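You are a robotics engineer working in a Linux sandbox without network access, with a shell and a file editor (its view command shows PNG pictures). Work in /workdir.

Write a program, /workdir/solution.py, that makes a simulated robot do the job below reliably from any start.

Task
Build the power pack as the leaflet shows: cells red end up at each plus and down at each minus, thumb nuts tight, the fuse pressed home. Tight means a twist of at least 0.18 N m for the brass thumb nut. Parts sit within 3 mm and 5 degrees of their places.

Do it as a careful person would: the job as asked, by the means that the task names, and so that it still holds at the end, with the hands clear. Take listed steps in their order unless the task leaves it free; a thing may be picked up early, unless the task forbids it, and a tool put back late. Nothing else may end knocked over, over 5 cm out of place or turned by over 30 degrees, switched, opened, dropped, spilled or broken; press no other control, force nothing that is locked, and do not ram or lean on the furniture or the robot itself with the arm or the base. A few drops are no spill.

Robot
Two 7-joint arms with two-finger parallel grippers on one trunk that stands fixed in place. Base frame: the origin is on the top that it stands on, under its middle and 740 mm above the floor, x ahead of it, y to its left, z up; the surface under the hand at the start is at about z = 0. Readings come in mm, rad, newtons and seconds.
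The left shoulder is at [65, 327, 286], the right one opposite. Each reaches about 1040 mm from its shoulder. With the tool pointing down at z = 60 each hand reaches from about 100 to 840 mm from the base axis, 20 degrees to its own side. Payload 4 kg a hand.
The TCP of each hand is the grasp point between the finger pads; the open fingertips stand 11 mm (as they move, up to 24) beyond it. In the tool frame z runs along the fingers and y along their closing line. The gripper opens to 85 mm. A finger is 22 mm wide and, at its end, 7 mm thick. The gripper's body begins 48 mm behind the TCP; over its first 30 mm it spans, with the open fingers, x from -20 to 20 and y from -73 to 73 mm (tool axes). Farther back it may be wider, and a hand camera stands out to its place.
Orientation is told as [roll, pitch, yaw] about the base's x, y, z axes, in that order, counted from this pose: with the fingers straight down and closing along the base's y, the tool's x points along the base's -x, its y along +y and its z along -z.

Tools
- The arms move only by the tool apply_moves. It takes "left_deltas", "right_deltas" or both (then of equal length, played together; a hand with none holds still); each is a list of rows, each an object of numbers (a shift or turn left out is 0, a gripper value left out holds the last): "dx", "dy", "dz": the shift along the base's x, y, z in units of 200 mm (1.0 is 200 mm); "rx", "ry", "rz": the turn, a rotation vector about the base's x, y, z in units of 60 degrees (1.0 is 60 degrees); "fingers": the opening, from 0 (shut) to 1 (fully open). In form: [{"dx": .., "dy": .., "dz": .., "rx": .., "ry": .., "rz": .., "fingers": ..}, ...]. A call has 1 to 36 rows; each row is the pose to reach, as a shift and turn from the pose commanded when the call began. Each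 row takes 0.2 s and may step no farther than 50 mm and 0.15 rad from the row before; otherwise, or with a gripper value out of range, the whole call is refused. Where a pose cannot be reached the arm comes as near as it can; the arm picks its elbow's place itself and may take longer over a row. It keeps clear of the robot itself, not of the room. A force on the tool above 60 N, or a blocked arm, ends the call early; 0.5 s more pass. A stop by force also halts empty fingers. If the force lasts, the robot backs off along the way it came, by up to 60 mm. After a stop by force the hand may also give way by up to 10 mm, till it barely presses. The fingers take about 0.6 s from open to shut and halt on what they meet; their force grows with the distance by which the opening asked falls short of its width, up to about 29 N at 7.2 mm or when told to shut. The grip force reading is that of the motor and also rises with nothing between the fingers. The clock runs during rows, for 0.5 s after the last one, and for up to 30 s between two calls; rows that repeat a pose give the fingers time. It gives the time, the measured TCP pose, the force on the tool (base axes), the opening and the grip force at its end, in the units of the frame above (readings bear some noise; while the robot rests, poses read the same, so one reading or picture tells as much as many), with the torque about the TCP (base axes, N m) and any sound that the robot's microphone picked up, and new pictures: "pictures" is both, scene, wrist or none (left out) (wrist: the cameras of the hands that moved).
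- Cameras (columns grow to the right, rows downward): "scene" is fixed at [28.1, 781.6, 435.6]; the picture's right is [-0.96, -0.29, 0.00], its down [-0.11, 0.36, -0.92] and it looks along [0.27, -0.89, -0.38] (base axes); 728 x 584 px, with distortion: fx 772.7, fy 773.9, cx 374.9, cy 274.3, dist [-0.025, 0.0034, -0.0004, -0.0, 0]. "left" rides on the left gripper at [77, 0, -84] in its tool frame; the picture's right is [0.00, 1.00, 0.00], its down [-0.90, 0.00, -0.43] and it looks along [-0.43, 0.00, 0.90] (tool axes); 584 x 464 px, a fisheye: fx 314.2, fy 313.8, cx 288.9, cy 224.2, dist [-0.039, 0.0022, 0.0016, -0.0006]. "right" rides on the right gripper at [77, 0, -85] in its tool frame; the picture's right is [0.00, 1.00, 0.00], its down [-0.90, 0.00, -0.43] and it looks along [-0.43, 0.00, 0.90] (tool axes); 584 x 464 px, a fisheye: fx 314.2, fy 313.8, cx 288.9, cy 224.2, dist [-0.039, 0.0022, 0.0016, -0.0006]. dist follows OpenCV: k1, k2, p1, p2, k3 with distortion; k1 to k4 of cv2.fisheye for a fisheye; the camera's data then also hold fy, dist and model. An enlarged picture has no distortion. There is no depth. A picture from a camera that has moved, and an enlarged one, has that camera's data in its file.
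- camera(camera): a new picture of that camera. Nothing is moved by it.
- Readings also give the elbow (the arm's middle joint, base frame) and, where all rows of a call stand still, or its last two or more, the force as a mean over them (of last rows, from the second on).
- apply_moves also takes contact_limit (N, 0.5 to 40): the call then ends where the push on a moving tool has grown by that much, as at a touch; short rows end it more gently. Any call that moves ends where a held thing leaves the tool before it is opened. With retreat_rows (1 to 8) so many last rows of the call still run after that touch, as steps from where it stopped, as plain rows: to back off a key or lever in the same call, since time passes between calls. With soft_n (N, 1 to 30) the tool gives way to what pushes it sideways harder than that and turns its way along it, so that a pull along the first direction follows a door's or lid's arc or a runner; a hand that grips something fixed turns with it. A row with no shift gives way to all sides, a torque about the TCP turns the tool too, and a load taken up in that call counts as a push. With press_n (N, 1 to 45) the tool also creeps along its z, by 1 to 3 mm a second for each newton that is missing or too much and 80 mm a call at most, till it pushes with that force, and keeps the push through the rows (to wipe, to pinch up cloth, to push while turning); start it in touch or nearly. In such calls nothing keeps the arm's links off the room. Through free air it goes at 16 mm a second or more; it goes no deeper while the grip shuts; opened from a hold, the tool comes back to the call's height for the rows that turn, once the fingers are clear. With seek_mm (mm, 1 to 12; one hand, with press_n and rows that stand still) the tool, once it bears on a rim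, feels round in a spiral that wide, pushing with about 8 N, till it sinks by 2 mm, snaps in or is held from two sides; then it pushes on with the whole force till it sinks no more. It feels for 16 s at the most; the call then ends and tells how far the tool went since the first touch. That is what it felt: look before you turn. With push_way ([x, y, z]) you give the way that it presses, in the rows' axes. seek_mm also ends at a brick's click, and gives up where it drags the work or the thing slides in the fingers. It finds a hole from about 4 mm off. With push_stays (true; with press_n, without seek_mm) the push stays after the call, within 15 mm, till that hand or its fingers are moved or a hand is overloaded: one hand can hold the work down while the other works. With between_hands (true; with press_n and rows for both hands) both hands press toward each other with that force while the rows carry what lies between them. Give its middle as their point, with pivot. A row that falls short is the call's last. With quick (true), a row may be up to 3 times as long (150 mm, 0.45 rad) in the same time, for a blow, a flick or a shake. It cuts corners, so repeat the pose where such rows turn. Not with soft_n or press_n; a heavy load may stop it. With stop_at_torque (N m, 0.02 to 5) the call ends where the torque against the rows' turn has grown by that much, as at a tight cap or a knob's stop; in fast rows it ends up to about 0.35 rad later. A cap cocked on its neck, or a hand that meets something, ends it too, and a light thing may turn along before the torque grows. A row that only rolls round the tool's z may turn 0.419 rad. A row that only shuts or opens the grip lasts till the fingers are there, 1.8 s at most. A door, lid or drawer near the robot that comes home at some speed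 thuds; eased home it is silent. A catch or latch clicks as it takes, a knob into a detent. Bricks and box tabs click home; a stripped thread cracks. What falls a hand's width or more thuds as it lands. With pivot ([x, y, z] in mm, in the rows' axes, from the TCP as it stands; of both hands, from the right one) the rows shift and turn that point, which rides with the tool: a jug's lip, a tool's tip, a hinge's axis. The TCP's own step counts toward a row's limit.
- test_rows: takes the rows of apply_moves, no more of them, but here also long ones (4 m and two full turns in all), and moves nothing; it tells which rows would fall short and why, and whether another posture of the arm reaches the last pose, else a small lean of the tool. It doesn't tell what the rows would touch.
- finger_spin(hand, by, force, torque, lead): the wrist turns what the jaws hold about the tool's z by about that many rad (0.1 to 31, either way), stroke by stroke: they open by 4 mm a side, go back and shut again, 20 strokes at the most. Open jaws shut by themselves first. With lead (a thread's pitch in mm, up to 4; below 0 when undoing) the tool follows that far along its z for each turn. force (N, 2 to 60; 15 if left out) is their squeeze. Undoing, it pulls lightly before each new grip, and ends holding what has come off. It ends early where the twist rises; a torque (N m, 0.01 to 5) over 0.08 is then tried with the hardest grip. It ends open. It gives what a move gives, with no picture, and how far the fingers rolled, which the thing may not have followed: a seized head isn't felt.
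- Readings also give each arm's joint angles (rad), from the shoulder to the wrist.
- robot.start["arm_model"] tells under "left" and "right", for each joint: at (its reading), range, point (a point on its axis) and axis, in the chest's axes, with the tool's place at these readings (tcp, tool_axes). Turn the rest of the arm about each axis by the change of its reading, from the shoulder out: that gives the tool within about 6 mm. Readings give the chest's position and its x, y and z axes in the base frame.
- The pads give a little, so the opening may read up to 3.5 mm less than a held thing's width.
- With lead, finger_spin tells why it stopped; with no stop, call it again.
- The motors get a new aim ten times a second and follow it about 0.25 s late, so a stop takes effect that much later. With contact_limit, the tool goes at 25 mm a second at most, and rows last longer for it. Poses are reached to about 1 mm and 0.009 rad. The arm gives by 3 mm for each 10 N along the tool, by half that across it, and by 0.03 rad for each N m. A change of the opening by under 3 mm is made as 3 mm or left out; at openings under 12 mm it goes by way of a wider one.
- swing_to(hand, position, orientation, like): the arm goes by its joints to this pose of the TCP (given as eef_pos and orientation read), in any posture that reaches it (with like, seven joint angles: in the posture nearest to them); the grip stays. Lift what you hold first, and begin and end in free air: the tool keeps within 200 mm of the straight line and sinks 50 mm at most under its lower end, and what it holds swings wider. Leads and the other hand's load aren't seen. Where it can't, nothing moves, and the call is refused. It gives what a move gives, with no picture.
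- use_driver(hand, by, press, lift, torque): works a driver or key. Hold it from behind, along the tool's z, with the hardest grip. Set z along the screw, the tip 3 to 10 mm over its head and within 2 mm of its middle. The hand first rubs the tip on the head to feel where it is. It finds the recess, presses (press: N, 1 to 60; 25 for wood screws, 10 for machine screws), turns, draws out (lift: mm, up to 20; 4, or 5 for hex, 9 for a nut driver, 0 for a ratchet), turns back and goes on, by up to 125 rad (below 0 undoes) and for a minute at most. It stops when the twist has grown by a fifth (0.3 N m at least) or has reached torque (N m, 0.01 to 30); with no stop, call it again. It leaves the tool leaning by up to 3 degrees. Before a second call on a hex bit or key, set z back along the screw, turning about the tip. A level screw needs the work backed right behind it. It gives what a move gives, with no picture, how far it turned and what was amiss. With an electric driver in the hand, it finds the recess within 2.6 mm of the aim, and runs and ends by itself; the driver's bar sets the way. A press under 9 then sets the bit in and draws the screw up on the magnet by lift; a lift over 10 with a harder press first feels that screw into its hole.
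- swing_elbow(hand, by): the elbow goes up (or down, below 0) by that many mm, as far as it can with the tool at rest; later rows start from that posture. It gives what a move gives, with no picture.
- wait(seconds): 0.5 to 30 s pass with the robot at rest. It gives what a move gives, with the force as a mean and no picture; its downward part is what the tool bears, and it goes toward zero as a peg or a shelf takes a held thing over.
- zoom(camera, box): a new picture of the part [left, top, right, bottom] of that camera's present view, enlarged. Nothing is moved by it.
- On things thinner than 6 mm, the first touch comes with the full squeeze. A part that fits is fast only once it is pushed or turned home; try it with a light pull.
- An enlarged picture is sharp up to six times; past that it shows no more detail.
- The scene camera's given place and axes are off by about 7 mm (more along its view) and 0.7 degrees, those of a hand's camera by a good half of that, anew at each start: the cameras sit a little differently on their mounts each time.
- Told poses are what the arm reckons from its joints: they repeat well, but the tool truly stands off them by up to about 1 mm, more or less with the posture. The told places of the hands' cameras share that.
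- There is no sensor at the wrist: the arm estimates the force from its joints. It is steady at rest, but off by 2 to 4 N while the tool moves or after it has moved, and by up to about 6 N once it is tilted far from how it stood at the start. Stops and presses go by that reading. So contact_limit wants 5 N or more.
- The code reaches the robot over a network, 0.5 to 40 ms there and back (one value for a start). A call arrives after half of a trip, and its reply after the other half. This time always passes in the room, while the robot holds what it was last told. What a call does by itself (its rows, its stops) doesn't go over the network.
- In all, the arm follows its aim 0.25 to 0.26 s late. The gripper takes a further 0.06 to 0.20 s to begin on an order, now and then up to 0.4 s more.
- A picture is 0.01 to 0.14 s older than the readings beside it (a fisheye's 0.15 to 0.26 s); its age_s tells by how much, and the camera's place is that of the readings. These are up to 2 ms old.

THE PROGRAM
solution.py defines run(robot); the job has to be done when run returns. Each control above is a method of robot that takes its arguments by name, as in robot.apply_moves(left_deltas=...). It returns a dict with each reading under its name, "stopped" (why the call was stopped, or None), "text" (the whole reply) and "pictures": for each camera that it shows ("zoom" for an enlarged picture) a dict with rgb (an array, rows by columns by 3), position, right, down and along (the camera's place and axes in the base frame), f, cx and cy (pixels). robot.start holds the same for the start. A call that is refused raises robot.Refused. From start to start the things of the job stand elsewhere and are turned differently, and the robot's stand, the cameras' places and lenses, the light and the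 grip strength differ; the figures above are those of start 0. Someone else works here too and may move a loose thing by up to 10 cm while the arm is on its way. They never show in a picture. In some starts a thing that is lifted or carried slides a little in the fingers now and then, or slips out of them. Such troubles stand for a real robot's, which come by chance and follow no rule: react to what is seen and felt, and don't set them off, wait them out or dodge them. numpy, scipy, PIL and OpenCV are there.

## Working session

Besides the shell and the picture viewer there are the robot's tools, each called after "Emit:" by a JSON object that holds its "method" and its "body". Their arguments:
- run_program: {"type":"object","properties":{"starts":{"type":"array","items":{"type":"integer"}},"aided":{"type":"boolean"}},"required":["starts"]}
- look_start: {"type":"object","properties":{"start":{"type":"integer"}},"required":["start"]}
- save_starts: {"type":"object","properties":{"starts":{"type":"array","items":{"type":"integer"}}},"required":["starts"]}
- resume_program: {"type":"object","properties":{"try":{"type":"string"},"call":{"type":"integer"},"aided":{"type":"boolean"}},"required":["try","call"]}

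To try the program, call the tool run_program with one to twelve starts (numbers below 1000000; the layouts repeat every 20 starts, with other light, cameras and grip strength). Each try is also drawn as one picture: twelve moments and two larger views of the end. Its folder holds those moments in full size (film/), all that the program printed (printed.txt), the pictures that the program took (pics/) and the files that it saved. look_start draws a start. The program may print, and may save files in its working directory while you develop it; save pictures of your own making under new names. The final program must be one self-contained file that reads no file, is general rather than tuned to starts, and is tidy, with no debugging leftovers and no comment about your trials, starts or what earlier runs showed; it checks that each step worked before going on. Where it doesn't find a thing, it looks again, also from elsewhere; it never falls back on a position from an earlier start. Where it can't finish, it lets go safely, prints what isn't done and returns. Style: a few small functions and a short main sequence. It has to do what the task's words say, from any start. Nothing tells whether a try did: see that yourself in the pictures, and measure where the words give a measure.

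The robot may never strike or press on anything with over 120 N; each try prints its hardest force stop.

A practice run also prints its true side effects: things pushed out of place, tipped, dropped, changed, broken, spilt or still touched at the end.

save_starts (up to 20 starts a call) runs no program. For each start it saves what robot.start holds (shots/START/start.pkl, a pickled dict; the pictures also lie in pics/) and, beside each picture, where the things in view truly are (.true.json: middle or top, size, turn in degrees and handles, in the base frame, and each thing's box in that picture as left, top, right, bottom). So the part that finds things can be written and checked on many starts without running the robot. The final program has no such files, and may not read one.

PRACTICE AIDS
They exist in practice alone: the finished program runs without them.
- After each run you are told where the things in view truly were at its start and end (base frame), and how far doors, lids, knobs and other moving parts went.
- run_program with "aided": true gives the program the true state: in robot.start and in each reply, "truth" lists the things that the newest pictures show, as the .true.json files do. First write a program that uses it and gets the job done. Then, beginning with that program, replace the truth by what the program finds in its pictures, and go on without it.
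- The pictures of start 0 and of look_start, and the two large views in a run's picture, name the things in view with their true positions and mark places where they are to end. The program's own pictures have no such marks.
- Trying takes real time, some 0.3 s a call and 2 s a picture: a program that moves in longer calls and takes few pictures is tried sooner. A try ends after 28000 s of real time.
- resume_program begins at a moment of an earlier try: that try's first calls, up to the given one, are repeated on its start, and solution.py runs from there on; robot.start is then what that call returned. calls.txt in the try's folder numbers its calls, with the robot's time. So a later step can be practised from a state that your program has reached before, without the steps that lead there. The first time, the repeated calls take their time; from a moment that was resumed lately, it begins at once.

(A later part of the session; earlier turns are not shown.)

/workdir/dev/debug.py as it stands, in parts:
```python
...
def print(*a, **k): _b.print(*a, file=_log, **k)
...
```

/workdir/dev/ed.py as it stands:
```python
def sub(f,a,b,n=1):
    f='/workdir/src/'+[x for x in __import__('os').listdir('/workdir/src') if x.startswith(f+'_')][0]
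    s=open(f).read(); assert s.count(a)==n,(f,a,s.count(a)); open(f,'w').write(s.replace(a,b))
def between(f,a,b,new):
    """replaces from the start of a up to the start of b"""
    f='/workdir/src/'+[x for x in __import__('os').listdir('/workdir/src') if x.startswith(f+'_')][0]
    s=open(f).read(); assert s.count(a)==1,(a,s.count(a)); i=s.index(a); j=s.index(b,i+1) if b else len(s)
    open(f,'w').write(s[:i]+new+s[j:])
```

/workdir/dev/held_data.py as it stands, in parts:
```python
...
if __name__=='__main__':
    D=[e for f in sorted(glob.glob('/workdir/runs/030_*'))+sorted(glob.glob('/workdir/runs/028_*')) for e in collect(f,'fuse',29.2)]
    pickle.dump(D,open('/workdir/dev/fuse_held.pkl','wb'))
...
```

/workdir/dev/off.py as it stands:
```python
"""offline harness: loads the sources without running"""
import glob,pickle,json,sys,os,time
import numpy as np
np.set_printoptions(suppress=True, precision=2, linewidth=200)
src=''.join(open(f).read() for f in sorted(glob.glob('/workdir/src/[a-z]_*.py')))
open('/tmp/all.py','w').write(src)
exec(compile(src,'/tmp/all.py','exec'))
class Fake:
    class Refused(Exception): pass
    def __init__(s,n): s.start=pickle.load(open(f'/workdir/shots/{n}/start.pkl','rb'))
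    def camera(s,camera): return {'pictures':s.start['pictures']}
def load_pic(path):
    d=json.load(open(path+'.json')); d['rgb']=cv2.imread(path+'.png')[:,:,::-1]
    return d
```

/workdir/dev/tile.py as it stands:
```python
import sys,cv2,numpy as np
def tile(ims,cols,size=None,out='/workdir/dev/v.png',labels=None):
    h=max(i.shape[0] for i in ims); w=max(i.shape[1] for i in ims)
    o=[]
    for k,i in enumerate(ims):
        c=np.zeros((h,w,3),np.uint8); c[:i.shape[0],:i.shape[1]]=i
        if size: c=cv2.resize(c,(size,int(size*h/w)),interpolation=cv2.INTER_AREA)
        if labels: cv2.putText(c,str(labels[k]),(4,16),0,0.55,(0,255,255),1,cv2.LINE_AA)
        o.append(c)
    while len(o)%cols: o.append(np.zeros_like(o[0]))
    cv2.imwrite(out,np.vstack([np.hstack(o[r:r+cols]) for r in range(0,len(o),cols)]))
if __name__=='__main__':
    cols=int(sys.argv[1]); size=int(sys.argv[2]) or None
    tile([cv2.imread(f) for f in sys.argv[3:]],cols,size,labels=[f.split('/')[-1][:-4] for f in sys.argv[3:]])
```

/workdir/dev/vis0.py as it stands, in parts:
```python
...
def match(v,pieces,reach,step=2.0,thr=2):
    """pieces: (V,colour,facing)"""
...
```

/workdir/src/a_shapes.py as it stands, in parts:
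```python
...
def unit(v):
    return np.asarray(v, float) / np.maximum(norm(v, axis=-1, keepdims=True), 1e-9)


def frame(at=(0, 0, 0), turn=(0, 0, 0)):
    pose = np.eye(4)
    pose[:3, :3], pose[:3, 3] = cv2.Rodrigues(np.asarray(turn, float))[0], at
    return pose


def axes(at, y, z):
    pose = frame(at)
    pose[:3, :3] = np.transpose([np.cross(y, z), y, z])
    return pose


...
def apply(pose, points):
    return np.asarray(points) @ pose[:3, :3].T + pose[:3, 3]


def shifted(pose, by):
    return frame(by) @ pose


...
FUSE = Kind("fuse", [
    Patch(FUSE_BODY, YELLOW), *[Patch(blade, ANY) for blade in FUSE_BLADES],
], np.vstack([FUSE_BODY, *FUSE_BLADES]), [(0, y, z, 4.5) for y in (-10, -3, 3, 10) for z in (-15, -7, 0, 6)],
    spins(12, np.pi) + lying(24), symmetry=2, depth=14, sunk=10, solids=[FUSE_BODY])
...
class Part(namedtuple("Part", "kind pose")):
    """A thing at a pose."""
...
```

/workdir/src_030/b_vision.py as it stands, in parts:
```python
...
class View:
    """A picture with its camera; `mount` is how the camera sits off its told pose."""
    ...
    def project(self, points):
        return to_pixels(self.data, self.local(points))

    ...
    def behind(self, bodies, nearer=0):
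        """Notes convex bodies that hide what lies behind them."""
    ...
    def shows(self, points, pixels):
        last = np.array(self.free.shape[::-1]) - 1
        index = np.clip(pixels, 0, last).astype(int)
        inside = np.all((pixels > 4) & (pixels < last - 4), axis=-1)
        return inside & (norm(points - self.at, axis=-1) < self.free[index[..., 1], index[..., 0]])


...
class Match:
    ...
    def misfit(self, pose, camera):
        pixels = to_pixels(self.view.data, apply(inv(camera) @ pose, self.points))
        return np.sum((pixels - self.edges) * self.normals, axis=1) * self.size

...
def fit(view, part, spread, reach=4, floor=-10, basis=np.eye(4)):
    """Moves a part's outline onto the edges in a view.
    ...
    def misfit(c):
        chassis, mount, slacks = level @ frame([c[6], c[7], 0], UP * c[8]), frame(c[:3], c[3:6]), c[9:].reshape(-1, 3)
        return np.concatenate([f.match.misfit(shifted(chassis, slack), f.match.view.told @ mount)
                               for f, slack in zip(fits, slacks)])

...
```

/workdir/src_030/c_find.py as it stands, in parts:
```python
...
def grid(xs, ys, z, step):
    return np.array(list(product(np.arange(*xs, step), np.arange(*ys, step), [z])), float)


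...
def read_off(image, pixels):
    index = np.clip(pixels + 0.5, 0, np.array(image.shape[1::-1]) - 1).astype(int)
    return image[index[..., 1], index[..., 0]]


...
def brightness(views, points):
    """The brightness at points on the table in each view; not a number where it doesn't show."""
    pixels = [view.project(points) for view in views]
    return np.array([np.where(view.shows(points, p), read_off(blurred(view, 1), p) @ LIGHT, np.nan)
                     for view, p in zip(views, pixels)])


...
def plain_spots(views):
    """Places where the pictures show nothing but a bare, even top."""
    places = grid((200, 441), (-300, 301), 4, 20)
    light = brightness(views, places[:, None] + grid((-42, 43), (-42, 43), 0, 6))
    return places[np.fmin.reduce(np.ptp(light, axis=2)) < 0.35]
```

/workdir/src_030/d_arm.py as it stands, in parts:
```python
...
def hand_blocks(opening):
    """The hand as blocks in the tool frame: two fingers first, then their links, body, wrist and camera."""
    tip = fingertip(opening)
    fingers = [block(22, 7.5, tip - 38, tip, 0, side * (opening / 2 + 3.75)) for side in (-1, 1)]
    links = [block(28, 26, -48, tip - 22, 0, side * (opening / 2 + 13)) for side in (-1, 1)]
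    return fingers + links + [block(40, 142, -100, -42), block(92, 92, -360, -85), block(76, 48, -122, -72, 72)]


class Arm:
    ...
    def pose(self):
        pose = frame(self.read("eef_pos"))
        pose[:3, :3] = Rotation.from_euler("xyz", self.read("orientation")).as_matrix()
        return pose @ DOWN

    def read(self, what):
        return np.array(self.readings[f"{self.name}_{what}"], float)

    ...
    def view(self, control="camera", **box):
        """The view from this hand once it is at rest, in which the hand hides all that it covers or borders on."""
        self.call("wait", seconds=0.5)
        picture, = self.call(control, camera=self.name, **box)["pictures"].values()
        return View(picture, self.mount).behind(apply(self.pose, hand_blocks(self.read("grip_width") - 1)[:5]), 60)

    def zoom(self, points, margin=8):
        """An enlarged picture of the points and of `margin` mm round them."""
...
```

```bash
cd /workdir; grep -h "PECK\|PUSH\|fit.* fuse\|SAVED\|PLAN" runs/034_start50/log.txt | cut -c1-150
```

```text
  PLAN fuse [ 190.   -252.5    12.25] [218.03 -22.7   97.94] None 0.1s
  PLAN fuse [ 190.   -252.5    12.25] [ 260.  -200.     8.3] ('left', 12.3, 'lean', 0, 0) 3.6s
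  fit1 fuse s=0.48 at[ 194.59 -253.83   27.61] d[ 0.59  0.67 -0.04] turn[-0.  -0.   0.3] z[-0.  0.  1.]
  fit2 fuse s=0.36 at[ 194.95 -256.82   28.41] d[-2.05 -2.32  0.76] turn[ 0.  -0.   0.4] z[-0. -0.  1.]
  fit3 fuse s=0.33 at[ 194.8  -253.78   28.13] d[-0.7  -1.88  0.48] turn[-0.  -0.   0.4] z[-0.  0.  1.]
  fit4 fuse s=0.48 at[ 194.48 -253.85   27.35] d[ 1.98 -1.94 -0.3 ] turn[-0.   0.   0.3] z[0. 0. 1.]
  fit5 fuse s=0.54 at[ 194.29 -256.72   26.85] d[ 3.29 -2.22 -0.8 ] turn[ 0.  -0.   0.4] z[-0. -0.  1.]
  fit6 fuse s=0.52 at[ 194.51 -256.75   27.38] d[ 2.01  0.35 -0.27] turn[ 0.  -0.   0.4] z[-0. -0.  1.]
  fit7 fuse s=0.52 at[ 194.83 -256.81   28.12] d[-0.67  0.29  0.47] turn[ 0.  -0.   0.4] z[-0. -0.  1.]
  fit8 fuse s=0.52 at[ 194.65 -256.77   27.7 ] d[ 0.04 -0.07  0.  ] turn[ 0. -0. -0.] z[-0. -0.  1.]
  fit9 fuse s=0.63 at[ 194.1  -256.18   26.62] d[-0.19  0.53 -0.23] turn[ 4.2  0.6 -1.8] z[ 0.01 -0.07  1.  ]
  fit10 fuse s=0.64 at[ 194.41 -254.28   27.41] d[ 0.41  0.22 -0.24] turn[-5.2  0.6  2.5] z[0.01 0.09 1.  ]
  fit11 fuse s=0.90 at[ 190.75 -255.34    9.83] d[ 0.75 -0.84 -2.42] turn[ 0.  -0.   0.3] z[-1.   -0.01 -0.  ]
  fit12 fuse s=0.90 at[ 191.63 -255.3    12.3 ] d[-0.01  0.03 -0.  ] turn[-0.  -0.  -0.1] z[-1. -0. -0.]
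  fit13 fuse s=0.90 at[ 190.7  -255.34    9.7 ] d[-0.05  0.   -0.13] turn[0.1 0.  0. ] z[-1.   -0.01  0.  ]
  PLAN fuse [ 191.63 -255.3    12.3 ] [218.03 -22.7   97.94] None 0.1s
  PLAN fuse [ 191.63 -255.3    12.3 ] [ 260.  -200.     8.3] ('left', 11.8, 'lean', 0, 0) 3.4s
  fit14 fuse s=0.81 at[ 191.12 -256.58  116.14] d[-0.92  1.23  0.27] turn[-0.1 -0.2  0.1] z[-1. -0.  0.]
  PLAN fuse [ 260.38 -200.83   17.63] [218.03 -22.7   97.94] ('left', 11.4, 'lean', 50, 40) 0.3s
  fit15 fuse s=0.71 at[ 258.17 -203.12   16.19] d[-0.21 -0.29 -1.39] turn[-0.   0.   0.5] z[ 0.96  0.27 -0.  ]
  fit16 fuse s=0.67 at[ 259.42 -202.75   15.25] d[-1.96  0.08 -2.33] turn[-0.   0.   0.6] z[ 0.96  0.27 -0.  ]
  fit17 fuse s=0.67 at[ 259.41 -202.75   15.22] d[-0.47 -2.52 -2.35] turn[-0.   0.   0.6] z[ 0.96  0.27 -0.  ]
  fit18 fuse s=0.71 at[ 258.16 -203.12   16.16] d[ 1.28 -2.89 -1.41] turn[-0.   0.   0.5] z[ 0.96  0.27 -0.  ]
  fit19 fuse s=0.71 at[ 258.14 -203.12   16.11] d[ 2.76 -0.29 -1.47] turn[-0.   0.   0.5] z[ 0.96  0.27 -0.  ]
  fit20 fuse s=0.71 at[ 258.15 -203.12   16.13] d[ 1.27  2.3  -1.45] turn[-0.   0.   0.5] z[ 0.96  0.27 -0.  ]
  fit21 fuse s=0.71 at[ 258.17 -203.12   16.21] d[-1.7   2.31 -1.37] turn[-0.   0.   0.5] z[ 0.96  0.27 -0.  ]
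  fit22 fuse s=0.59 at[ 256.74 -203.41   12.3 ] d[0.24 0.19 0.  ] turn[-0.   0.  -0.1] z[ 0.96  0.27 -0.  ]
  fit23 fuse s=0.79 at[ 257.93 -203.17   15.5 ] d[-0.23 -0.05 -0.69] turn[-1.3  3.6  0.1] z[ 0.96  0.27 -0.07]
  fit24 fuse s=0.79 at[ 257.97 -203.16   15.59] d[-0.41 -0.33 -1.99] turn[-1.3  3.5  0.6] z[ 0.96  0.27 -0.07]
  fit25 fuse s=0.46 at[ 264.54 -199.26   32.82] d[ 0.16  1.57 -0.15] turn[-0.  -0.   0.5] z[-0.  0.  1.]
  fit26 fuse s=0.35 at[ 266.03 -202.92   33.73] d[-1.34 -2.09  0.75] turn[0.  0.  0.4] z[ 0. -0.  1.]
  fit27 fuse s=0.33 at[ 264.89 -199.09   33.57] d[-0.99 -0.85  0.6 ] turn[-0.  -0.   0.5] z[-0.  0.  1.]
  fit28 fuse s=0.46 at[ 264.5  -199.27   32.75] d[ 1.63 -1.04 -0.22] turn[-0.  -0.   0.5] z[-0.  0.  1.]
  fit29 fuse s=0.48 at[ 264.15 -199.44   32.01] d[ 2.78  1.39 -0.97] turn[-0.  -0.   0.5] z[-0.  0.  1.]
  fit30 fuse s=0.50 at[ 265.29 -203.     32.28] d[ 2.41  0.42 -0.7 ] turn[0.  0.  0.4] z[ 0. -0.  1.]
  fit31 fuse s=0.48 at[ 265.76 -202.95   33.19] d[-0.12  0.48  0.22] turn[0.  0.  0.4] z[ 0. -0.  1.]
  fit32 fuse s=0.55 at[ 262.95 -203.27   27.7 ] d[-0.38  0.35  0.  ] turn[0. 0. 0.] z[ 0. -0.  1.]
  fit33 fuse s=0.60 at[ 265.15 -202.42   32.34] d[-0.14  0.58  0.06] turn[ 4.   1.2 -2.1] z[ 0.02 -0.07  1.  ]
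  fit34 fuse s=0.57 at[ 264.7  -199.93   32.72] d[ 0.32  0.9  -0.26] turn[-4.4 -1.4  2.8] z[-0.03  0.08  1.  ]
  PLAN fuse [ 258.17 -203.12   16.19] [218.03 -22.7   97.94] ('left', 10.93, 'lean', 50, 40) 0.5s
  fit35 fuse s=0.40 at[ 259.29 -202.49  124.32] d[ 1.13  0.1  -3.05] turn[ 0.1  0.  -0.1] z[ 0.96  0.27 -0.  ]
  fit36 fuse s=0.69 at[ 258.88 -203.61  117.1 ] d[-3.92 -0.88  2.15] turn[ 0.1  0.1 -0.1] z[ 0.96  0.27 -0.  ]
  fit37 fuse s=0.24 at[ 255.05 -204.83  123.76] d[-1.24 -1.    0.9 ] turn[ 0.1 -0.  -0.1] z[0.96 0.27 0.  ]
  fit38 fuse s=0.27 at[ 253.14 -205.18  118.26] d[-1.69 -0.83  1.61] turn[ 0.1 -0.  -0. ] z[0.96 0.27 0.  ]
  fit39 fuse s=0.69 at[ 258.77 -203.6   116.61] d[-1.73 -0.84 -1.77] turn[ 0.1  0.  -0.1] z[ 0.96  0.27 -0.  ]
  fit40 fuse s=0.68 at[ 258.8  -203.6   116.73] d[ 0.84 -0.85  2.45] turn[ 0.1  0.  -0.1] z[ 0.96  0.27 -0.  ]
  fit41 fuse s=0.70 at[ 258.92 -203.6   117.32] d[-1.28 -0.88  6.31] turn[ 0.   0.1 -0.1] z[ 0.96  0.27 -0.  ]
  fit42 fuse s=0.52 at[ 259.58 -203.51  124.44] d[-1.28 -0.96  1.2 ] turn[ 0.2 -0.  -0.2] z[0.96 0.27 0.  ]
  fit43 fuse s=0.73 at[ 259.28 -203.75  118.62] d[-2.99 -1.11  0.91] turn[ 0.1  4.2 -0.1] z[ 0.96  0.27 -0.07]
  fit44 fuse s=0.40 at[ 253.84 -205.05  117.21] d[-5.2  -0.9   5.25] turn[ 0.   1.8 -0. ] z[ 0.94  0.26 -0.23]
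  fit45 fuse s=0.60 at[ 258.3  -203.61  115.25] d[-0.48 -0.72  5.53] turn[ 0.1 -0.4 -0.1] z[0.94 0.26 0.21]
  fit46 fuse s=0.23 at[ 251.8  -204.68  126.45] d[-1.77  0.03  0.82] turn[ 0.  -2.  -0.1] z[ 0.9   0.25 -0.36]
  fit47 fuse s=0.17 at[ 263.71 -202.02  117.37] d[ 1.54 -0.66  2.48] turn[ 0.1  1.5 -0.1] z[0.9  0.25 0.37]
  fit48 fuse s=0.12 at[ 249.58 -204.87  132.65] d[-0.32  0.45 -0.44] turn[ 0.  -0.3  0. ] z[ 0.8   0.22 -0.56]
  fit49 fuse s=0.10 at[ 270.87 -200.06  117.57] d[ 0.33 -0.7   0.06] turn[ 0.   0.2 -0. ] z[0.8  0.22 0.56]
SAVED held at call 34
  fit57 fuse s=0.11 at[218.   -21.79 137.48] d[-0.1  -0.25  0.46] turn[ 0. -0. -0.] z[ 0. -0.  1.]
  fit58 fuse s=0.57 at[214.79 -21.93 138.74] d[-2.99  1.46  1.27] turn[ 0.1  0.1 -0.1] z[-0. -0.  1.]
  fit59 fuse s=0.30 at[219.97 -24.98 135.88] d[-1.56  1.54 -0.48] turn[-0.2  0.   0.1] z[0. 0. 1.]
  fit60 fuse s=0.33 at[217.24 -23.58 135.17] d[-0.93  1.68 -2.28] turn[ 0.1  0.  -0. ] z[ 0. -0.  1.]
  fit61 fuse s=0.55 at[214.35 -21.66 138.65] d[-0.83  1.44 -2.66] turn[ 0.1  0.  -0.1] z[ 0.   -0.01  1.  ]
  fit62 fuse s=0.55 at[214.43 -21.69 138.66] d[1.73 1.43 1.61] turn[ 0.1  0.  -0.1] z[ 0. -0.  1.]
  fit63 fuse s=0.58 at[218.02 -24.01 139.81] d[1.72 1.66 2.28] turn[ 0.1  0.  -0.1] z[ 0. -0.  1.]
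  fit64 fuse s=0.56 at[222.2  -26.51 139.59] d[ 0.56  1.76 -0.72] turn[-0.  0. -0.] z[ 0. -0.  1.]
  fit65 fuse s=0.70 at[217.72 -23.89 139.73] d[-0.97  1.7  -1.78] turn[ 0.1  1.9 -0.1] z[-0.03  0.01  1.  ]
  fit66 fuse s=0.20 at[222.85 -26.33 131.07] d[ 3.76  1.3  -0.44] turn[ 0.   0.3 -0. ] z[-0.17  0.1   0.98]
  fit67 fuse s=0.24 at[217.09 -23.33 143.42] d[ 0.81  1.52 -1.49] turn[ 0.1  0.  -0.1] z[ 0.17 -0.1   0.98]
  fit68 fuse s=0.05 at[223.4  -25.54 129.48] d[-0.56  0.35  0.24] turn[0.  0.2 0. ] z[-0.34  0.19  0.92]
  fit69 fuse s=0.05 at[215.15 -20.81 148.69] d[-0.64  0.28 -0.13] turn[-0.  -0.5  0. ] z[ 0.35 -0.2   0.92]
  fit70 fuse s=0.03 at[227.55 -27.41 125.87] d[-0.17 -0.08  0.64] turn[-0.   0.1 -0. ] z[-0.49  0.28  0.83]
  fit71 fuse s=0.20 at[213.34 -20.14 155.34] d[-2.98  0.58  0.29] turn[ 0.   0.2 -0. ] z[ 0.49 -0.28  0.83]
PECK -3.5 across -3.57 height 3.55 False [ 1.  -0.4 -0.8]
PECK -3.0 across -3.06 height 3.25 False [-0.8 -0.7 -2.7]
PECK -2.5 across -2.78 height 3.05 False [-2.5 -0.4 -1.7]
PECK -2.0 across -1.78 height 3.35 False [ 2.2 -0.5 -1.4]
PECK -1.5 across -1.67 height 3.45 False [ 0.9  1.1 -2.1]
PECK -1.0 across -1.22 height 3.15 False [-0.7  1.1 -1.9]
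PECK -0.5 across -0.89 height 3.45 False [ 0.8  1.7 -2.8]
PECK 0.0 across -0.88 height 3.25 False [-0.2  1.3 -1.9]
PECK 0.5 across -0.22 height 3.35 False [ 1.9 -2.  -1.8]
PECK 1.0 across -0.31 height 3.75 False [ 1.4 -1.9 -0.7]
PECK 1.5 across -0.38 height 3.05 False [ 1.9 -2.  -1.2]
PECK 2.0 across 1.92 height 8.75 True [-1.2 -0.4 -1.6]
PECK 2.5 across 1.53 height 7.75 True [-0.3 -0.6 -1.8]
PECK 3.0 across 3.00 height 8.55 True [ 0.2  1.1 -2.9]
PECK 3.5 across 3.56 height 8.85 True [ 0.5  0.2 -2.1]
  fit72 fuse s=0.66 at[211.94 -19.49 109.6 ] d[-1.25  0.34  2.37] turn[-0.1  0.1  0.1] z[-0.01  0.01  1.  ]
  fit73 fuse s=0.64 at[211.88 -19.47 109.59] d[-1.29  0.35  2.42] turn[-0.1  0.1  0.1] z[-0.01  0.01  1.  ]
  fit74 fuse s=0.39 at[217.42 -22.46 107.91] d[-0.47  0.23 -0.5 ] turn[-0. -0.  0.] z[-0.01  0.01  1.  ]
  fit75 fuse s=0.44 at[213.96 -20.64 106.62] d[-0.04  0.34 -1.27] turn[-0.1  0.   0. ] z[-0.01  0.01  1.  ]
  fit76 fuse s=0.56 at[211.14 -19.16 109.46] d[ 0.69  0.45 -1.28] turn[-0.  0.  0.] z[-0.01  0.01  1.  ]
  fit77 fuse s=0.29 at[212.38 -19.64 113.82] d[ 1.28  0.26 -1.08] turn[ 0.  0. -0.] z[-0.01  0.01  1.  ]
  fit78 fuse s=0.31 at[214.14 -20.53 113.94] d[0.18 0.17 1.85] turn[ 0.  0. -0.] z[-0.01  0.01  1.  ]
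  fit79 fuse s=0.70 at[214.73 -21.02 110.46] d[-1.95  0.3   3.95] turn[ 0.   0.1 -0. ] z[-0.01  0.01  1.  ]
  fit80 fuse s=0.77 at[213.41 -20.2  109.94] d[-0.26  0.24  1.04] turn[ 0.1  4.6 -0. ] z[-0.08  0.04  1.  ]
  fit81 fuse s=0.50 at[214.59 -20.87 104.96] d[-0.83  0.24  2.09] turn[ 0.   2.9 -0. ] z[-0.23  0.13  0.97]
  fit82 fuse s=0.24 at[212.91 -19.91 114.92] d[0.43 0.24 0.4 ] turn[-0.  1.  0.] z[ 0.15 -0.08  0.99]
  fit83 fuse s=0.25 at[218.1  -22.66  99.45] d[0.64 0.06 2.83] turn[-0.   0.2 -0. ] z[-0.35  0.2   0.91]
  fit84 fuse s=0.18 at[213.82 -20.36 120.49] d[ 1.3   0.19 -0.9 ] turn[-0.   0.8  0. ] z[ 0.32 -0.18  0.93]
  fit85 fuse s=0.23 at[221.34 -24.24 100.17] d[-2.34 -0.16  0.17] turn[-0. -0.  0.] z[-0.5   0.28  0.82]
  fit86 fuse s=0.18 at[214.22 -20.43 125.68] d[ 1.18  0.06 -0.82] turn[0.  0.1 0. ] z[ 0.48 -0.27  0.83]
PUSH 10.0 height 10.25 [ 0.7  1.7 -1.2] False
PUSH 9.0 height 9.25 [ 0.6  1.4 -0.9] False
PUSH 8.0 height 8.05 [ 0.6  1.6 -0.6] False
PUSH 7.0 height 7.05 [ 0.6  1.5 -0.4] False
PUSH 6.0 height 5.95 [0.2 1.5 0.3] False
PUSH 5.0 height 5.05 [0.2 1.7 0. ] False
PUSH 4.0 height 3.75 [0.2 1.9 0.1] False
PUSH 3.0 height 2.65 [ 0.2  2.6 -0.5] False
PUSH 2.0 height 1.65 [ 1.1  1.7 -0.4] False
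PUSH 1.0 height 1.05 [1.3 0.7 0.6] False
PUSH 0.0 height 1.05 [1.2 1.1 2.1] False
PUSH -1.0 height 1.05 [1.2 1.3 4.1] False
PUSH -2.0 height 0.95 [1.2 1.6 6.6] False
PUSH -3.0 height 0.95 [1.2 2.1 8.7] False
PUSH -4.0 height 0.85 [ 1.   2.3 11. ] False
PUSH -5.0 height 0.85 [ 1.   2.9 13. ] False
PUSH -6.0 height 0.85 [ 2.1  1.5 15.3] False
PUSH -7.0 height 0.75 [ 2.2  2.1 17.1] False
PUSH -8.0 height 0.35 [ 2.3  2.2 18.6] False
```

```bash
cd /workdir; python3 dev/tile.py 3 430 runs/034_start50/fit012.jpg runs/034_start50/fit014.jpg runs/034_start50/fit023.jpg runs/034_start50/fit043.jpg runs/034_start50/fit065.jpg runs/034_start50/fit080.jpg; python3 dev/log.py 034_start50 0 PECK 150 | tail -42
```

```text
PLAN fuse [190 -252.5 12.25] [218.03 -22.7 97.94] None 0.1s
PLAN fuse [190 -252.5 12.25] [260 -200 8.3] ('left', 12.3, 'lean', 0, 0) 3.6s
#4 1221.5 l n20 p[190.3 -252.5 134] o[0 -0.2 179.8] F[0.5 -0.8 -1.4] w38.0/0.3
   fit11 fuse s=0.90 at[190.75 -255.34 9.83] d[0.75 -0.84 -2.42] turn[0 -0 0.3] z[-1 -0.01 -0] (of 13)
PLAN fuse [191.63 -255.3 12.3] [218.03 -22.7 97.94] None 0.1s
PLAN fuse [191.63 -255.3 12.3] [260 -200 8.3] ('left', 11.8, 'lean', 0, 0) 3.4s
#8 1232.7 l n1 p[190.3 -252.3 134] o[0 -0.2 -179.7] F[0.8 -1.2 -1.4] w40.8/0.0
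#9 1233.7 l n2 p[191.9 -255.3 134.2] o[0 -0.2 -179.7] F[-0.4 -0.4 -2.7] w40.8/0.1
#10 1234.8 l n3 p[191.8 -255.7 52.7] o[0 0.1 -179.7] F[-1.4 -1.6 -0.8] w40.8/0.0
#11 1236.2 l n3 {c: 7} p[191.8 -255.1 32.9] o[0.1 0.1 -179.7] F[-0.7 0.4 -0.8] w40.8/0.1
FEEL left 0.3
#12 1237.1 l n1 p[191.8 -255.1 33.2] o[0.1 0.1 -179.7] F[-1.1 0.1 0] w29.1/38.5
#13 1239.2 l n8 p[192.2 -255.5 138.2] o[0.1 0.1 -179.7] F[1.2 -0.5 -1.7] w29.1/38.7
   fit14 fuse s=0.81 at[191.12 -256.58 116.14] d[-0.92 1.23 0.27] turn[-0.1 -0.2 0.1] z[-1 -0 0] 
#16 1252.9 l n26 p[259.4 -201.8 43.8] o[0.1 0.5 15.1] F[1.7 0.1 -2] w29.1/39.4
#17 1254.1 l n3 {c: 6} p[259.9 -202.5 38.8] o[0.1 0.5 15.1] F[-0.6 0.2 -0.5] w29.1/38.7 STOP2 touch askedtouch
#18 1255.1 l n3 {c: 6} p[259.8 -202.3 38.8] o[0.1 0.5 15.1] F[0 -0.3 -0.7] w29.1/38.6 STOP2 touch askedtouch
FEEL left 17.3
#19 1256.0 l n1 p[259.8 -202.3 38.7] o[0.1 0.5 15.1] F[0 -0.5 -1.3] w38.0/0.1
#20 1258.2 l n8 p[259.9 -201.5 143.9] o[0.1 0.5 15.1] F[-0.6 0.7 -1.9] w38.0/0.0
PLAN fuse [260.38 -200.83 17.63] [218.03 -22.7 97.94] ('left', 11.4, 'lean', 50, 40) 0.3s
#22 1260.9 l n10 p[319.2 -185.1 77.1] o[0.1 50 15.2] F[0.1 -1.2 -0.2] w38.0/0.0
   fit23 fuse s=0.79 at[257.93 -203.17 15.5] d[-0.23 -0.05 -0.69] turn[-1.3 3.6 0.1] z[0.96 0.27 -0.07] (of 20)
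PLAN fuse [258.17 -203.12 16.19] [218.03 -22.7 97.94] ('left', 10.93, 'lean', 50, 40) 0.5s
#26 1263.8 l n1 p[319.1 -184.9 77.1] o[0.1 49.9 15.2] F[0.1 -1.2 -0.2] w41.2/0.0
#27 1265.0 l n3 p[316.8 -186.3 77.3] o[0.1 49.7 15.7] F[2.1 0.4 -1.6] w40.8/0.0
#28 1265.7 l n1 p[289.3 -193.7 52.8] o[0.2 49.7 15.8] F[-0.7 0.1 0.3] w41.2/0.2
#29 1267.3 l n4 {c: 7} p[271 -199.2 36.2] o[0.2 49.7 15.8] F[0.4 -1 -1.4] w40.8/0.0
FEEL left 0.0
#30 1268.2 l n1 p[271.1 -199.2 36.2] o[0.2 49.7 15.8] F[0.3 -1.1 -1.5] w29.1/39.1
#31 1270.3 l n8 p[270.8 -199.3 142] o[0.2 49.6 15.8] F[-0.4 -1.3 -1.4] w29.1/38.9
   fit43 fuse s=0.73 at[259.28 -203.75 118.62] d[-2.99 -1.11 0.91] turn[0.1 4.2 -0.1] z[0.96 0.27 -0.07] (of 15)
#34 1277.0 l n24 p[238.8 -34.9 150.2] o[-0.3 -40.5 150.4] F[-0.9 0.7 -2.4] w29.1/38.8
   fit50 contact plate s=0.73 at[217.49 -22.07 77.09] d[-0.51 0.59 -0.26] turn[-0.3 -0.5 0] z[-0.01 0 1] (of 7)
   fit65 fuse s=0.70 at[217.72 -23.89 139.73] d[-0.97 1.7 -1.78] turn[0.1 1.9 -0.1] z[-0.03 0.01 1] (of 15)
#39 1281.4 l n1 {c: 14} p[238.3 -32.7 120.6] o[0.1 -41.8 150.6] F[0.2 0.1 -1.1] w29.1/38.7
#40 1282.2 l n1 p[242.4 -34.7 120.9] o[0 -42.1 150.7] F[0.5 -1.5 -0.8] w29.1/38.9
#42 1284.1 l n2 {c: 6} p[241.8 -34.4 110.8] o[-0.1 -42.2 150.7] F[1 -0.4 -0.9] w29.1/39.3
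```

View /workdir/dev/v.png

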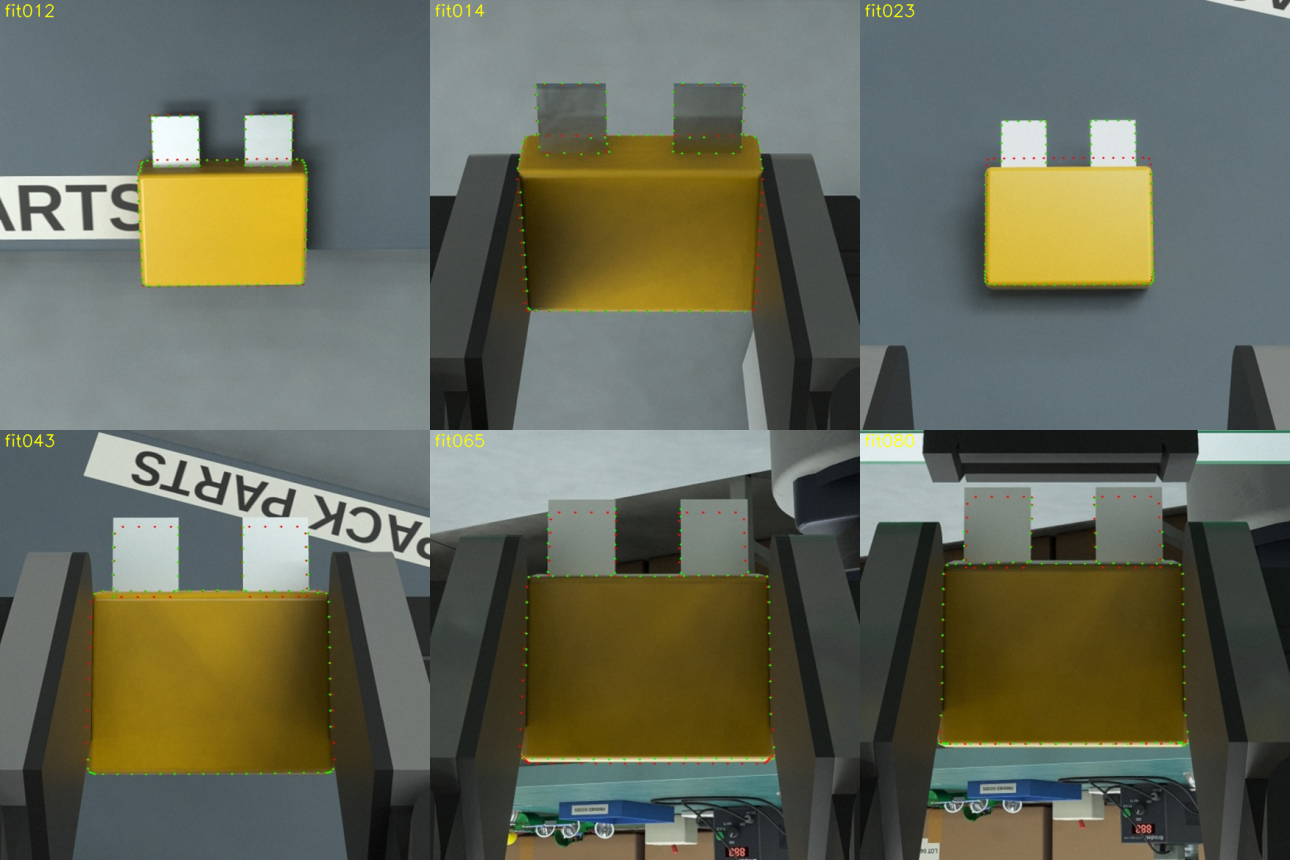

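```bash
cd /workdir; ls runs/034_start50/pics | tr '\n' ' '; cat > /tmp/t2.py <<'E'
exec(open('/workdir/dev/off.py').read())
st=pickle.load(open('runs/034_start50/held.pkl','rb')); mount=st['arms'][0][0]
def land(view,pose,axis,angles=range(-30,31,5)):
    out=[]
    for a in angles:
        P=frame(pose[:3,3],axis*np.radians(a))@shifted(pose,-pose[:3,3]); ray=unit(pose[:3,3]-view.at)
        best=None
        for d in (-5,0,5):
          for s in (-1.5,0,1.5):
            f=fit(view,Part(FUSE,shifted(P,ray*d+P[:3,2]*s)),(5,5,5,.003,.003,.003),3)
            r=f.match.misfit(f.part.pose,view.pose); fine=np.sum(np.exp(-.5*(r/.12)**2))/f.match.seen
            if best is None or fine>best[0]: best=(fine,f.score,f.part.at)
        out.append(best); print(a,'%.2f %.2f'%best[:2],best[2])
    return out
if __name__=='__main__':
  Z=sorted(glob.glob('runs/034_start50/pics/*zoom.png'))
  for k,at,z in ((2,[257.93,-203.17,15.5],[.96,.27,0]),(3,[259.28,-203.75,118.62],[.96,.27,0]),(5,[217.72,-23.89,139.73],[0,0,1])):
    v=View(load_pic(Z[k][:-4]),mount); z=unit(z); y=v.pose[:3,0]; y=unit(y-z*(y@z)); print(Z[k])
    land(v,axes(at,y,z),y)
E
python3 /tmp/t2.py
```

```text
626_zoom.json 626_zoom.png 627_left.json 627_left.png 628_right.json 628_right.png 632_zoom.json 632_zoom.png 641_zoom.json 641_zoom.png 650_zoom.json 650_zoom.png 659_zoom.json 659_zoom.png 663_zoom.json 663_zoom.png 665_zoom.json 665_zoom.png 744_zoom.json 744_zoom.png runs/034_start50/pics/641_zoom.png
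-30 nan 0.00 [ 256.9  -204.79   21.08]
-25 nan 0.00 [ 256.84 -204.8    20.97]
-20 nan 0.00 [ 256.8  -204.82   20.85]
-15 nan 0.00 [ 256.76 -204.83   20.72]
-10 nan 0.00 [ 256.73 -204.84   20.59]
-5 nan 0.00 [ 256.71 -204.84   20.46]
0 nan 0.00 [ 256.71 -204.84   20.33]
5 nan 0.00 [ 256.71 -204.84   20.2 ]
10 nan 0.00 [ 256.73 -204.83   20.07]
15 nan 0.00 [ 256.76 -204.83   19.94]
20 nan 0.00 [ 256.8  -204.82   19.82]
25 nan 0.00 [ 256.84 -204.8    19.7 ]
30 nan 0.00 [ 256.9  -204.79   19.58]
runs/034_start50/pics/650_zoom.png
-30 nan 0.00 [ 261.55 -203.05  121.26]
-25 nan 0.00 [ 261.49 -203.07  121.38]
-20 nan 0.00 [ 261.45 -203.08  121.5 ]
-15 nan 0.00 [ 261.41 -203.09  121.62]
-10 nan 0.00 [ 261.38 -203.1   121.75]
-5 nan 0.00 [ 261.36 -203.11  121.88]
0 nan 0.00 [ 261.36 -203.11  122.01]
5 nan 0.00 [ 261.36 -203.11  122.14]
10 nan 0.00 [ 261.38 -203.1   122.27]
15 nan 0.00 [ 261.41 -203.09  122.4 ]
20 nan 0.00 [ 261.45 -203.08  122.52]
25 nan 0.00 [ 261.49 -203.07  122.64]
30 nan 0.00 [ 261.55 -203.05  122.76]
runs/034_start50/pics/663_zoom.png
-30 0.35 0.51 [220.01 -25.36 138.98]
-25 0.38 0.52 [216.21 -22.53 138.23]
-20 0.39 0.58 [213.45 -20.61 137.71]
-15 0.39 0.57 [212.27 -20.05 137.52]
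-10 0.41 0.50 [224.94 -28.01 139.15]
-5 0.45 0.52 [222.73 -26.77 139.  ]
0 0.45 0.52 [221.29 -25.94 139.03]
5 0.44 0.58 [220.34 -25.38 139.18]
10 0.44 0.76 [217.28 -23.55 138.66]
15 0.48 0.72 [217.4  -23.67 138.46]
20 0.49 0.73 [216.53 -23.21 138.2 ]
25 0.46 0.69 [215.2  -22.42 137.92]
30 0.42 0.56 [214.52 -22.04 137.85]/tmp/t2.py:11: RuntimeWarning: invalid value encountered in scalar divide
  r=f.match.misfit(f.part.pose,view.pose); fine=np.sum(np.exp(-.5*(r/.12)**2))/f.match.seen
```

```bash
cd /workdir; sed -i 's/((2,\[257/((3,[257/; s/(3,\[259/(4,[259/; s/(5,\[217/(6,[217/' /tmp/t2.py; python3 /tmp/t2.py
```

```text
runs/034_start50/pics/650_zoom.png
-30 0.36 0.50 [ 259.79 -202.4    16.53]
-25 0.44 0.57 [ 261.97 -201.99   23.77]
-20 0.53 0.72 [ 259.56 -202.6    18.06]
-15 0.52 0.72 [ 257.28 -203.42   12.49]
-10 0.44 0.63 [ 258.75 -202.93   17.26]
-5 0.49 0.67 [ 258.26 -203.06   16.3 ]
0 0.56 0.71 [ 258.05 -203.11   15.87]
5 0.66 0.78 [ 257.79 -203.19   15.  ]
10 0.58 0.71 [ 258.97 -202.87   14.2 ]
15 0.56 0.74 [ 259.13 -202.84   14.76]
20 0.64 0.70 [ 256.69 -203.49   10.19]
25 0.62 0.72 [ 256.53 -203.54   10.47]
30 0.57 0.70 [ 255.76 -203.76    8.89]
runs/034_start50/pics/659_zoom.png
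-30 0.46 0.58 [ 258.68 -203.38  115.67]
-25 0.44 0.57 [ 258.9  -203.5   119.56]
-20 0.47 0.60 [ 258.5  -203.52  117.04]
-15 0.45 0.59 [ 258.29 -203.6   115.49]
-10 0.46 0.60 [ 258.24 -203.64  114.7 ]
-5 0.47 0.60 [ 258.43 -203.63  115.25]
0 0.49 0.70 [ 258.83 -203.61  116.84]
5 0.53 0.71 [ 259.3  -203.78  118.65]
10 0.54 0.76 [ 259.19 -203.69  119.27]
15 0.66 0.87 [ 258.94 -203.76  119.23]
20 0.59 0.85 [ 258.6  -203.89  117.13]
25 0.65 0.80 [ 258.39 -203.89  115.56]
30 0.68 0.88 [ 258.35 -203.9   114.96]
runs/034_start50/pics/665_zoom.png
-30 0.42 0.54 [219.89 -25.54 139.44]
-25 0.43 0.61 [216.71 -23.82 138.84]
-20 0.42 0.61 [214.92 -22.75 138.52]
-15 0.40 0.57 [213.09 -21.66 138.21]
-10 0.41 0.55 [212.65 -21.46 138.19]
-5 0.43 0.56 [212.89 -21.56 138.31]
0 0.44 0.61 [214.48 -22.36 138.74]
5 0.50 0.75 [216.69 -23.48 139.28]
10 0.55 0.84 [216.75 -23.47 139.08]
15 0.70 0.91 [216.82 -23.48 138.83]
20 0.58 0.88 [216.39 -23.22 138.67]
25 0.57 0.79 [216.6  -23.34 138.58]
30 0.44 0.62 [215.65 -22.77 138.51]
```

```bash
cd /workdir; cat > dev/surv.py <<'E'
"""the first survey's views of earlier tries"""
exec(open('/workdir/dev/off.py').read())
def survey_views(folder):
    st=pickle.load(open(folder+'/step01.pkl','rb')); mounts={'left':st['arms'][0][0],'right':st['arms'][1][0]}
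    names=sorted(glob.glob(folder+'/pics/*.json'),key=lambda p:int(os.path.basename(p).split('_')[0]))
    run=[]
    for n in names:
        k=os.path.basename(n)[:-5].split('_')[1]
        run=run+[n] if k in mounts else []
        if len(run)>=6 and all(json.load(open(r))['position'][2]>340 for r in run[-6:]): break
    views=[]
    for n in run[-6:]:
        k=os.path.basename(n)[:-5].split('_')[1]; d=load_pic(n[:-5]); v=View(d,mounts[k])
        cam=axes((77,0,-84.5),unit([-.9,0,-.43]),unit([-.43,0,.9])); tool=v.told@inv(cam)
        views.append(v.behind(apply(tool,hand_blocks(84)[:5]),60))
    return views,st
E
cat > /tmp/t3.py <<'E'
exec(open('/workdir/dev/surv.py').read())
views,st=survey_views('runs/030_start50')
P=grid((120,520),(-400,400),4,2).reshape(200,-1,3); ims=[]
for v in views:
    px=v.project(P); im=read_off(v.rgb,px)*v.shows(P,px)[...,None]
    for s in st['spots']: cv2.circle(im,(int((s[1]+400)/2),int((s[0]-120)/2)),1,(255,0,0),-1)
    ims.append(cv2.resize(im[::-1,::-1,::-1].astype(np.uint8),None,fx=1.55,fy=1.55))
cv2.imwrite('dev/v.png',np.vstack([np.hstack(ims[i:i+2]) for i in(0,2,4)]))
E
python3 /tmp/t3.py
```

```text
(no output)
```

View /workdir/dev/v.png

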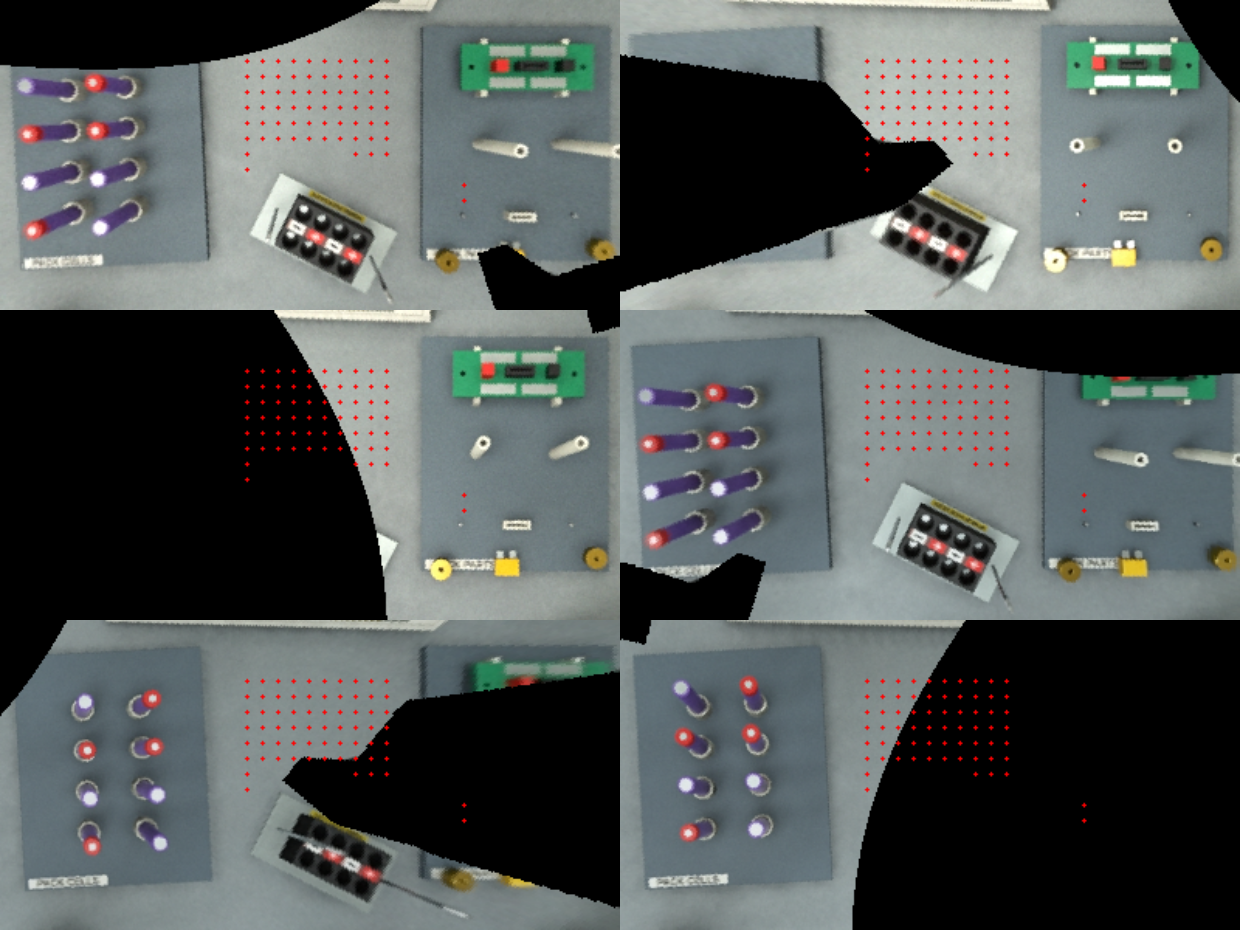

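```bash
cd /workdir; python3 - <<'E'
exec(open('dev/ed.py').read())
between('c','def plain_spots',None,'''def plain_spots(views):
    """Places where most of the pictures show nothing but a bare, even top for 40 mm all round."""
    points, votes = grid((160, 481), (-340, 341), 4, 2).reshape(161, -1, 3), 0
    for light in brightness(views, points):
        known = np.nan_to_num(light)
        marks = abs(known - ndimage.uniform_filter(known, 7)) > 0.1
        seen = ~ndimage.maximum_filter(np.isnan(light), 47)
        votes = votes + seen * np.where(ndimage.maximum_filter(marks, 41), -1, 1)
    return points[20:-20:10, 20:-20:10][votes[20:-20:10, 20:-20:10] > 0]
''')
E
cat > /tmp/t3.py <<'E'
exec(open('/workdir/dev/surv.py').read())
ims=[]
F=sorted(glob.glob('runs/030_*'))+['runs/028_start%d'%n for n in (44,46,55,58)]+['runs/023_start%d'%n for n in ()]
P=grid((120,520),(-400,400),4,2).reshape(200,-1,3)
for f in F:
    views,st=survey_views(f); spots=plain_spots(views); im=np.zeros(P.shape,np.float32)
    for v in [views[i] for i in (5,2,1,4,3,0)]:
        px=v.project(P); ok=v.shows(P,px); im[ok]=read_off(v.rgb,px)[ok]
    for s in spots: cv2.circle(im,(int((s[1]+400)/2),int((s[0]-120)/2)),1,(255,0,0),-1)
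    im=im[::-1,::-1,::-1].astype(np.uint8).copy(); cv2.putText(im,f[-2:]+' %d'%len(spots),(5,15),0,.5,(0,255,255)); ims.append(im)
while len(ims)%3: ims.append(ims[0]*0)
cv2.imwrite('dev/v.png',np.vstack([np.hstack(ims[i:i+3]) for i in range(0,len(ims),3)]))
E
python3 /tmp/t3.py
```

```text
(no output)
```

View /workdir/dev/v.png

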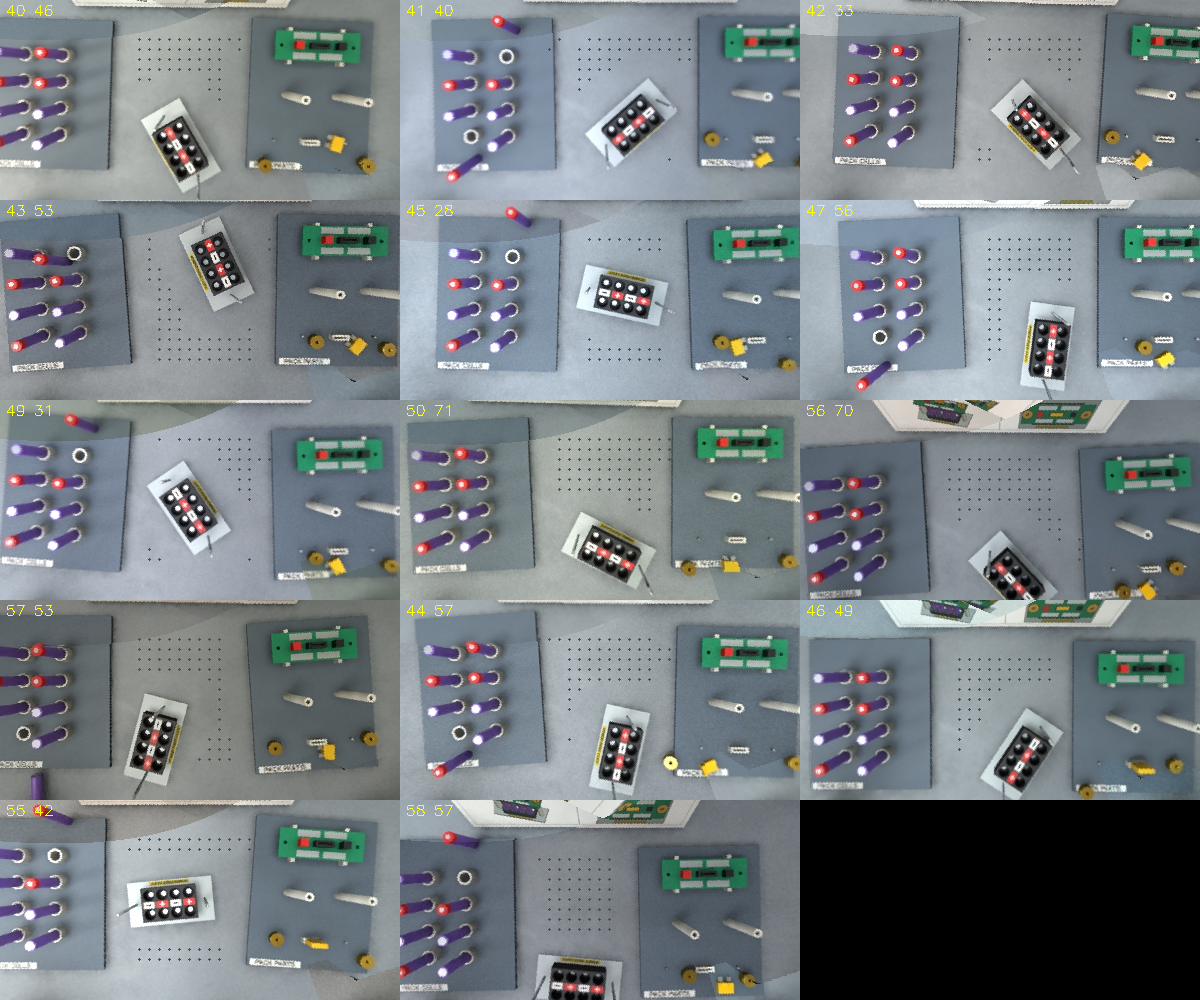

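```bash
cd /workdir; python3 - <<'E'
exec(open('dev/ed.py').read())
between('c','def plain_spots',None,'''def plain_spots(views):
    """Places where most of the pictures show nothing but a bare, even top for 40 mm all round."""
    points, votes = grid((160, 481), (-340, 341), 4, 2).reshape(161, -1, 3), 0
    for light in brightness(views, points):
        fine, wide = (ndimage.morphological_gradient(np.nan_to_num(light), size) for size in (5, 41))
        marked = (ndimage.maximum_filter(fine, 37) > 0.17) | (wide > 0.35)
        votes = votes + ~ndimage.maximum_filter(np.isnan(light), 41) * np.where(marked, -1, 1)
    return points[20:-20:10, 20:-20:10][votes[20:-20:10, 20:-20:10] > 0]
''')
E
python3 /tmp/t3.py
```

```text
(no output)
```

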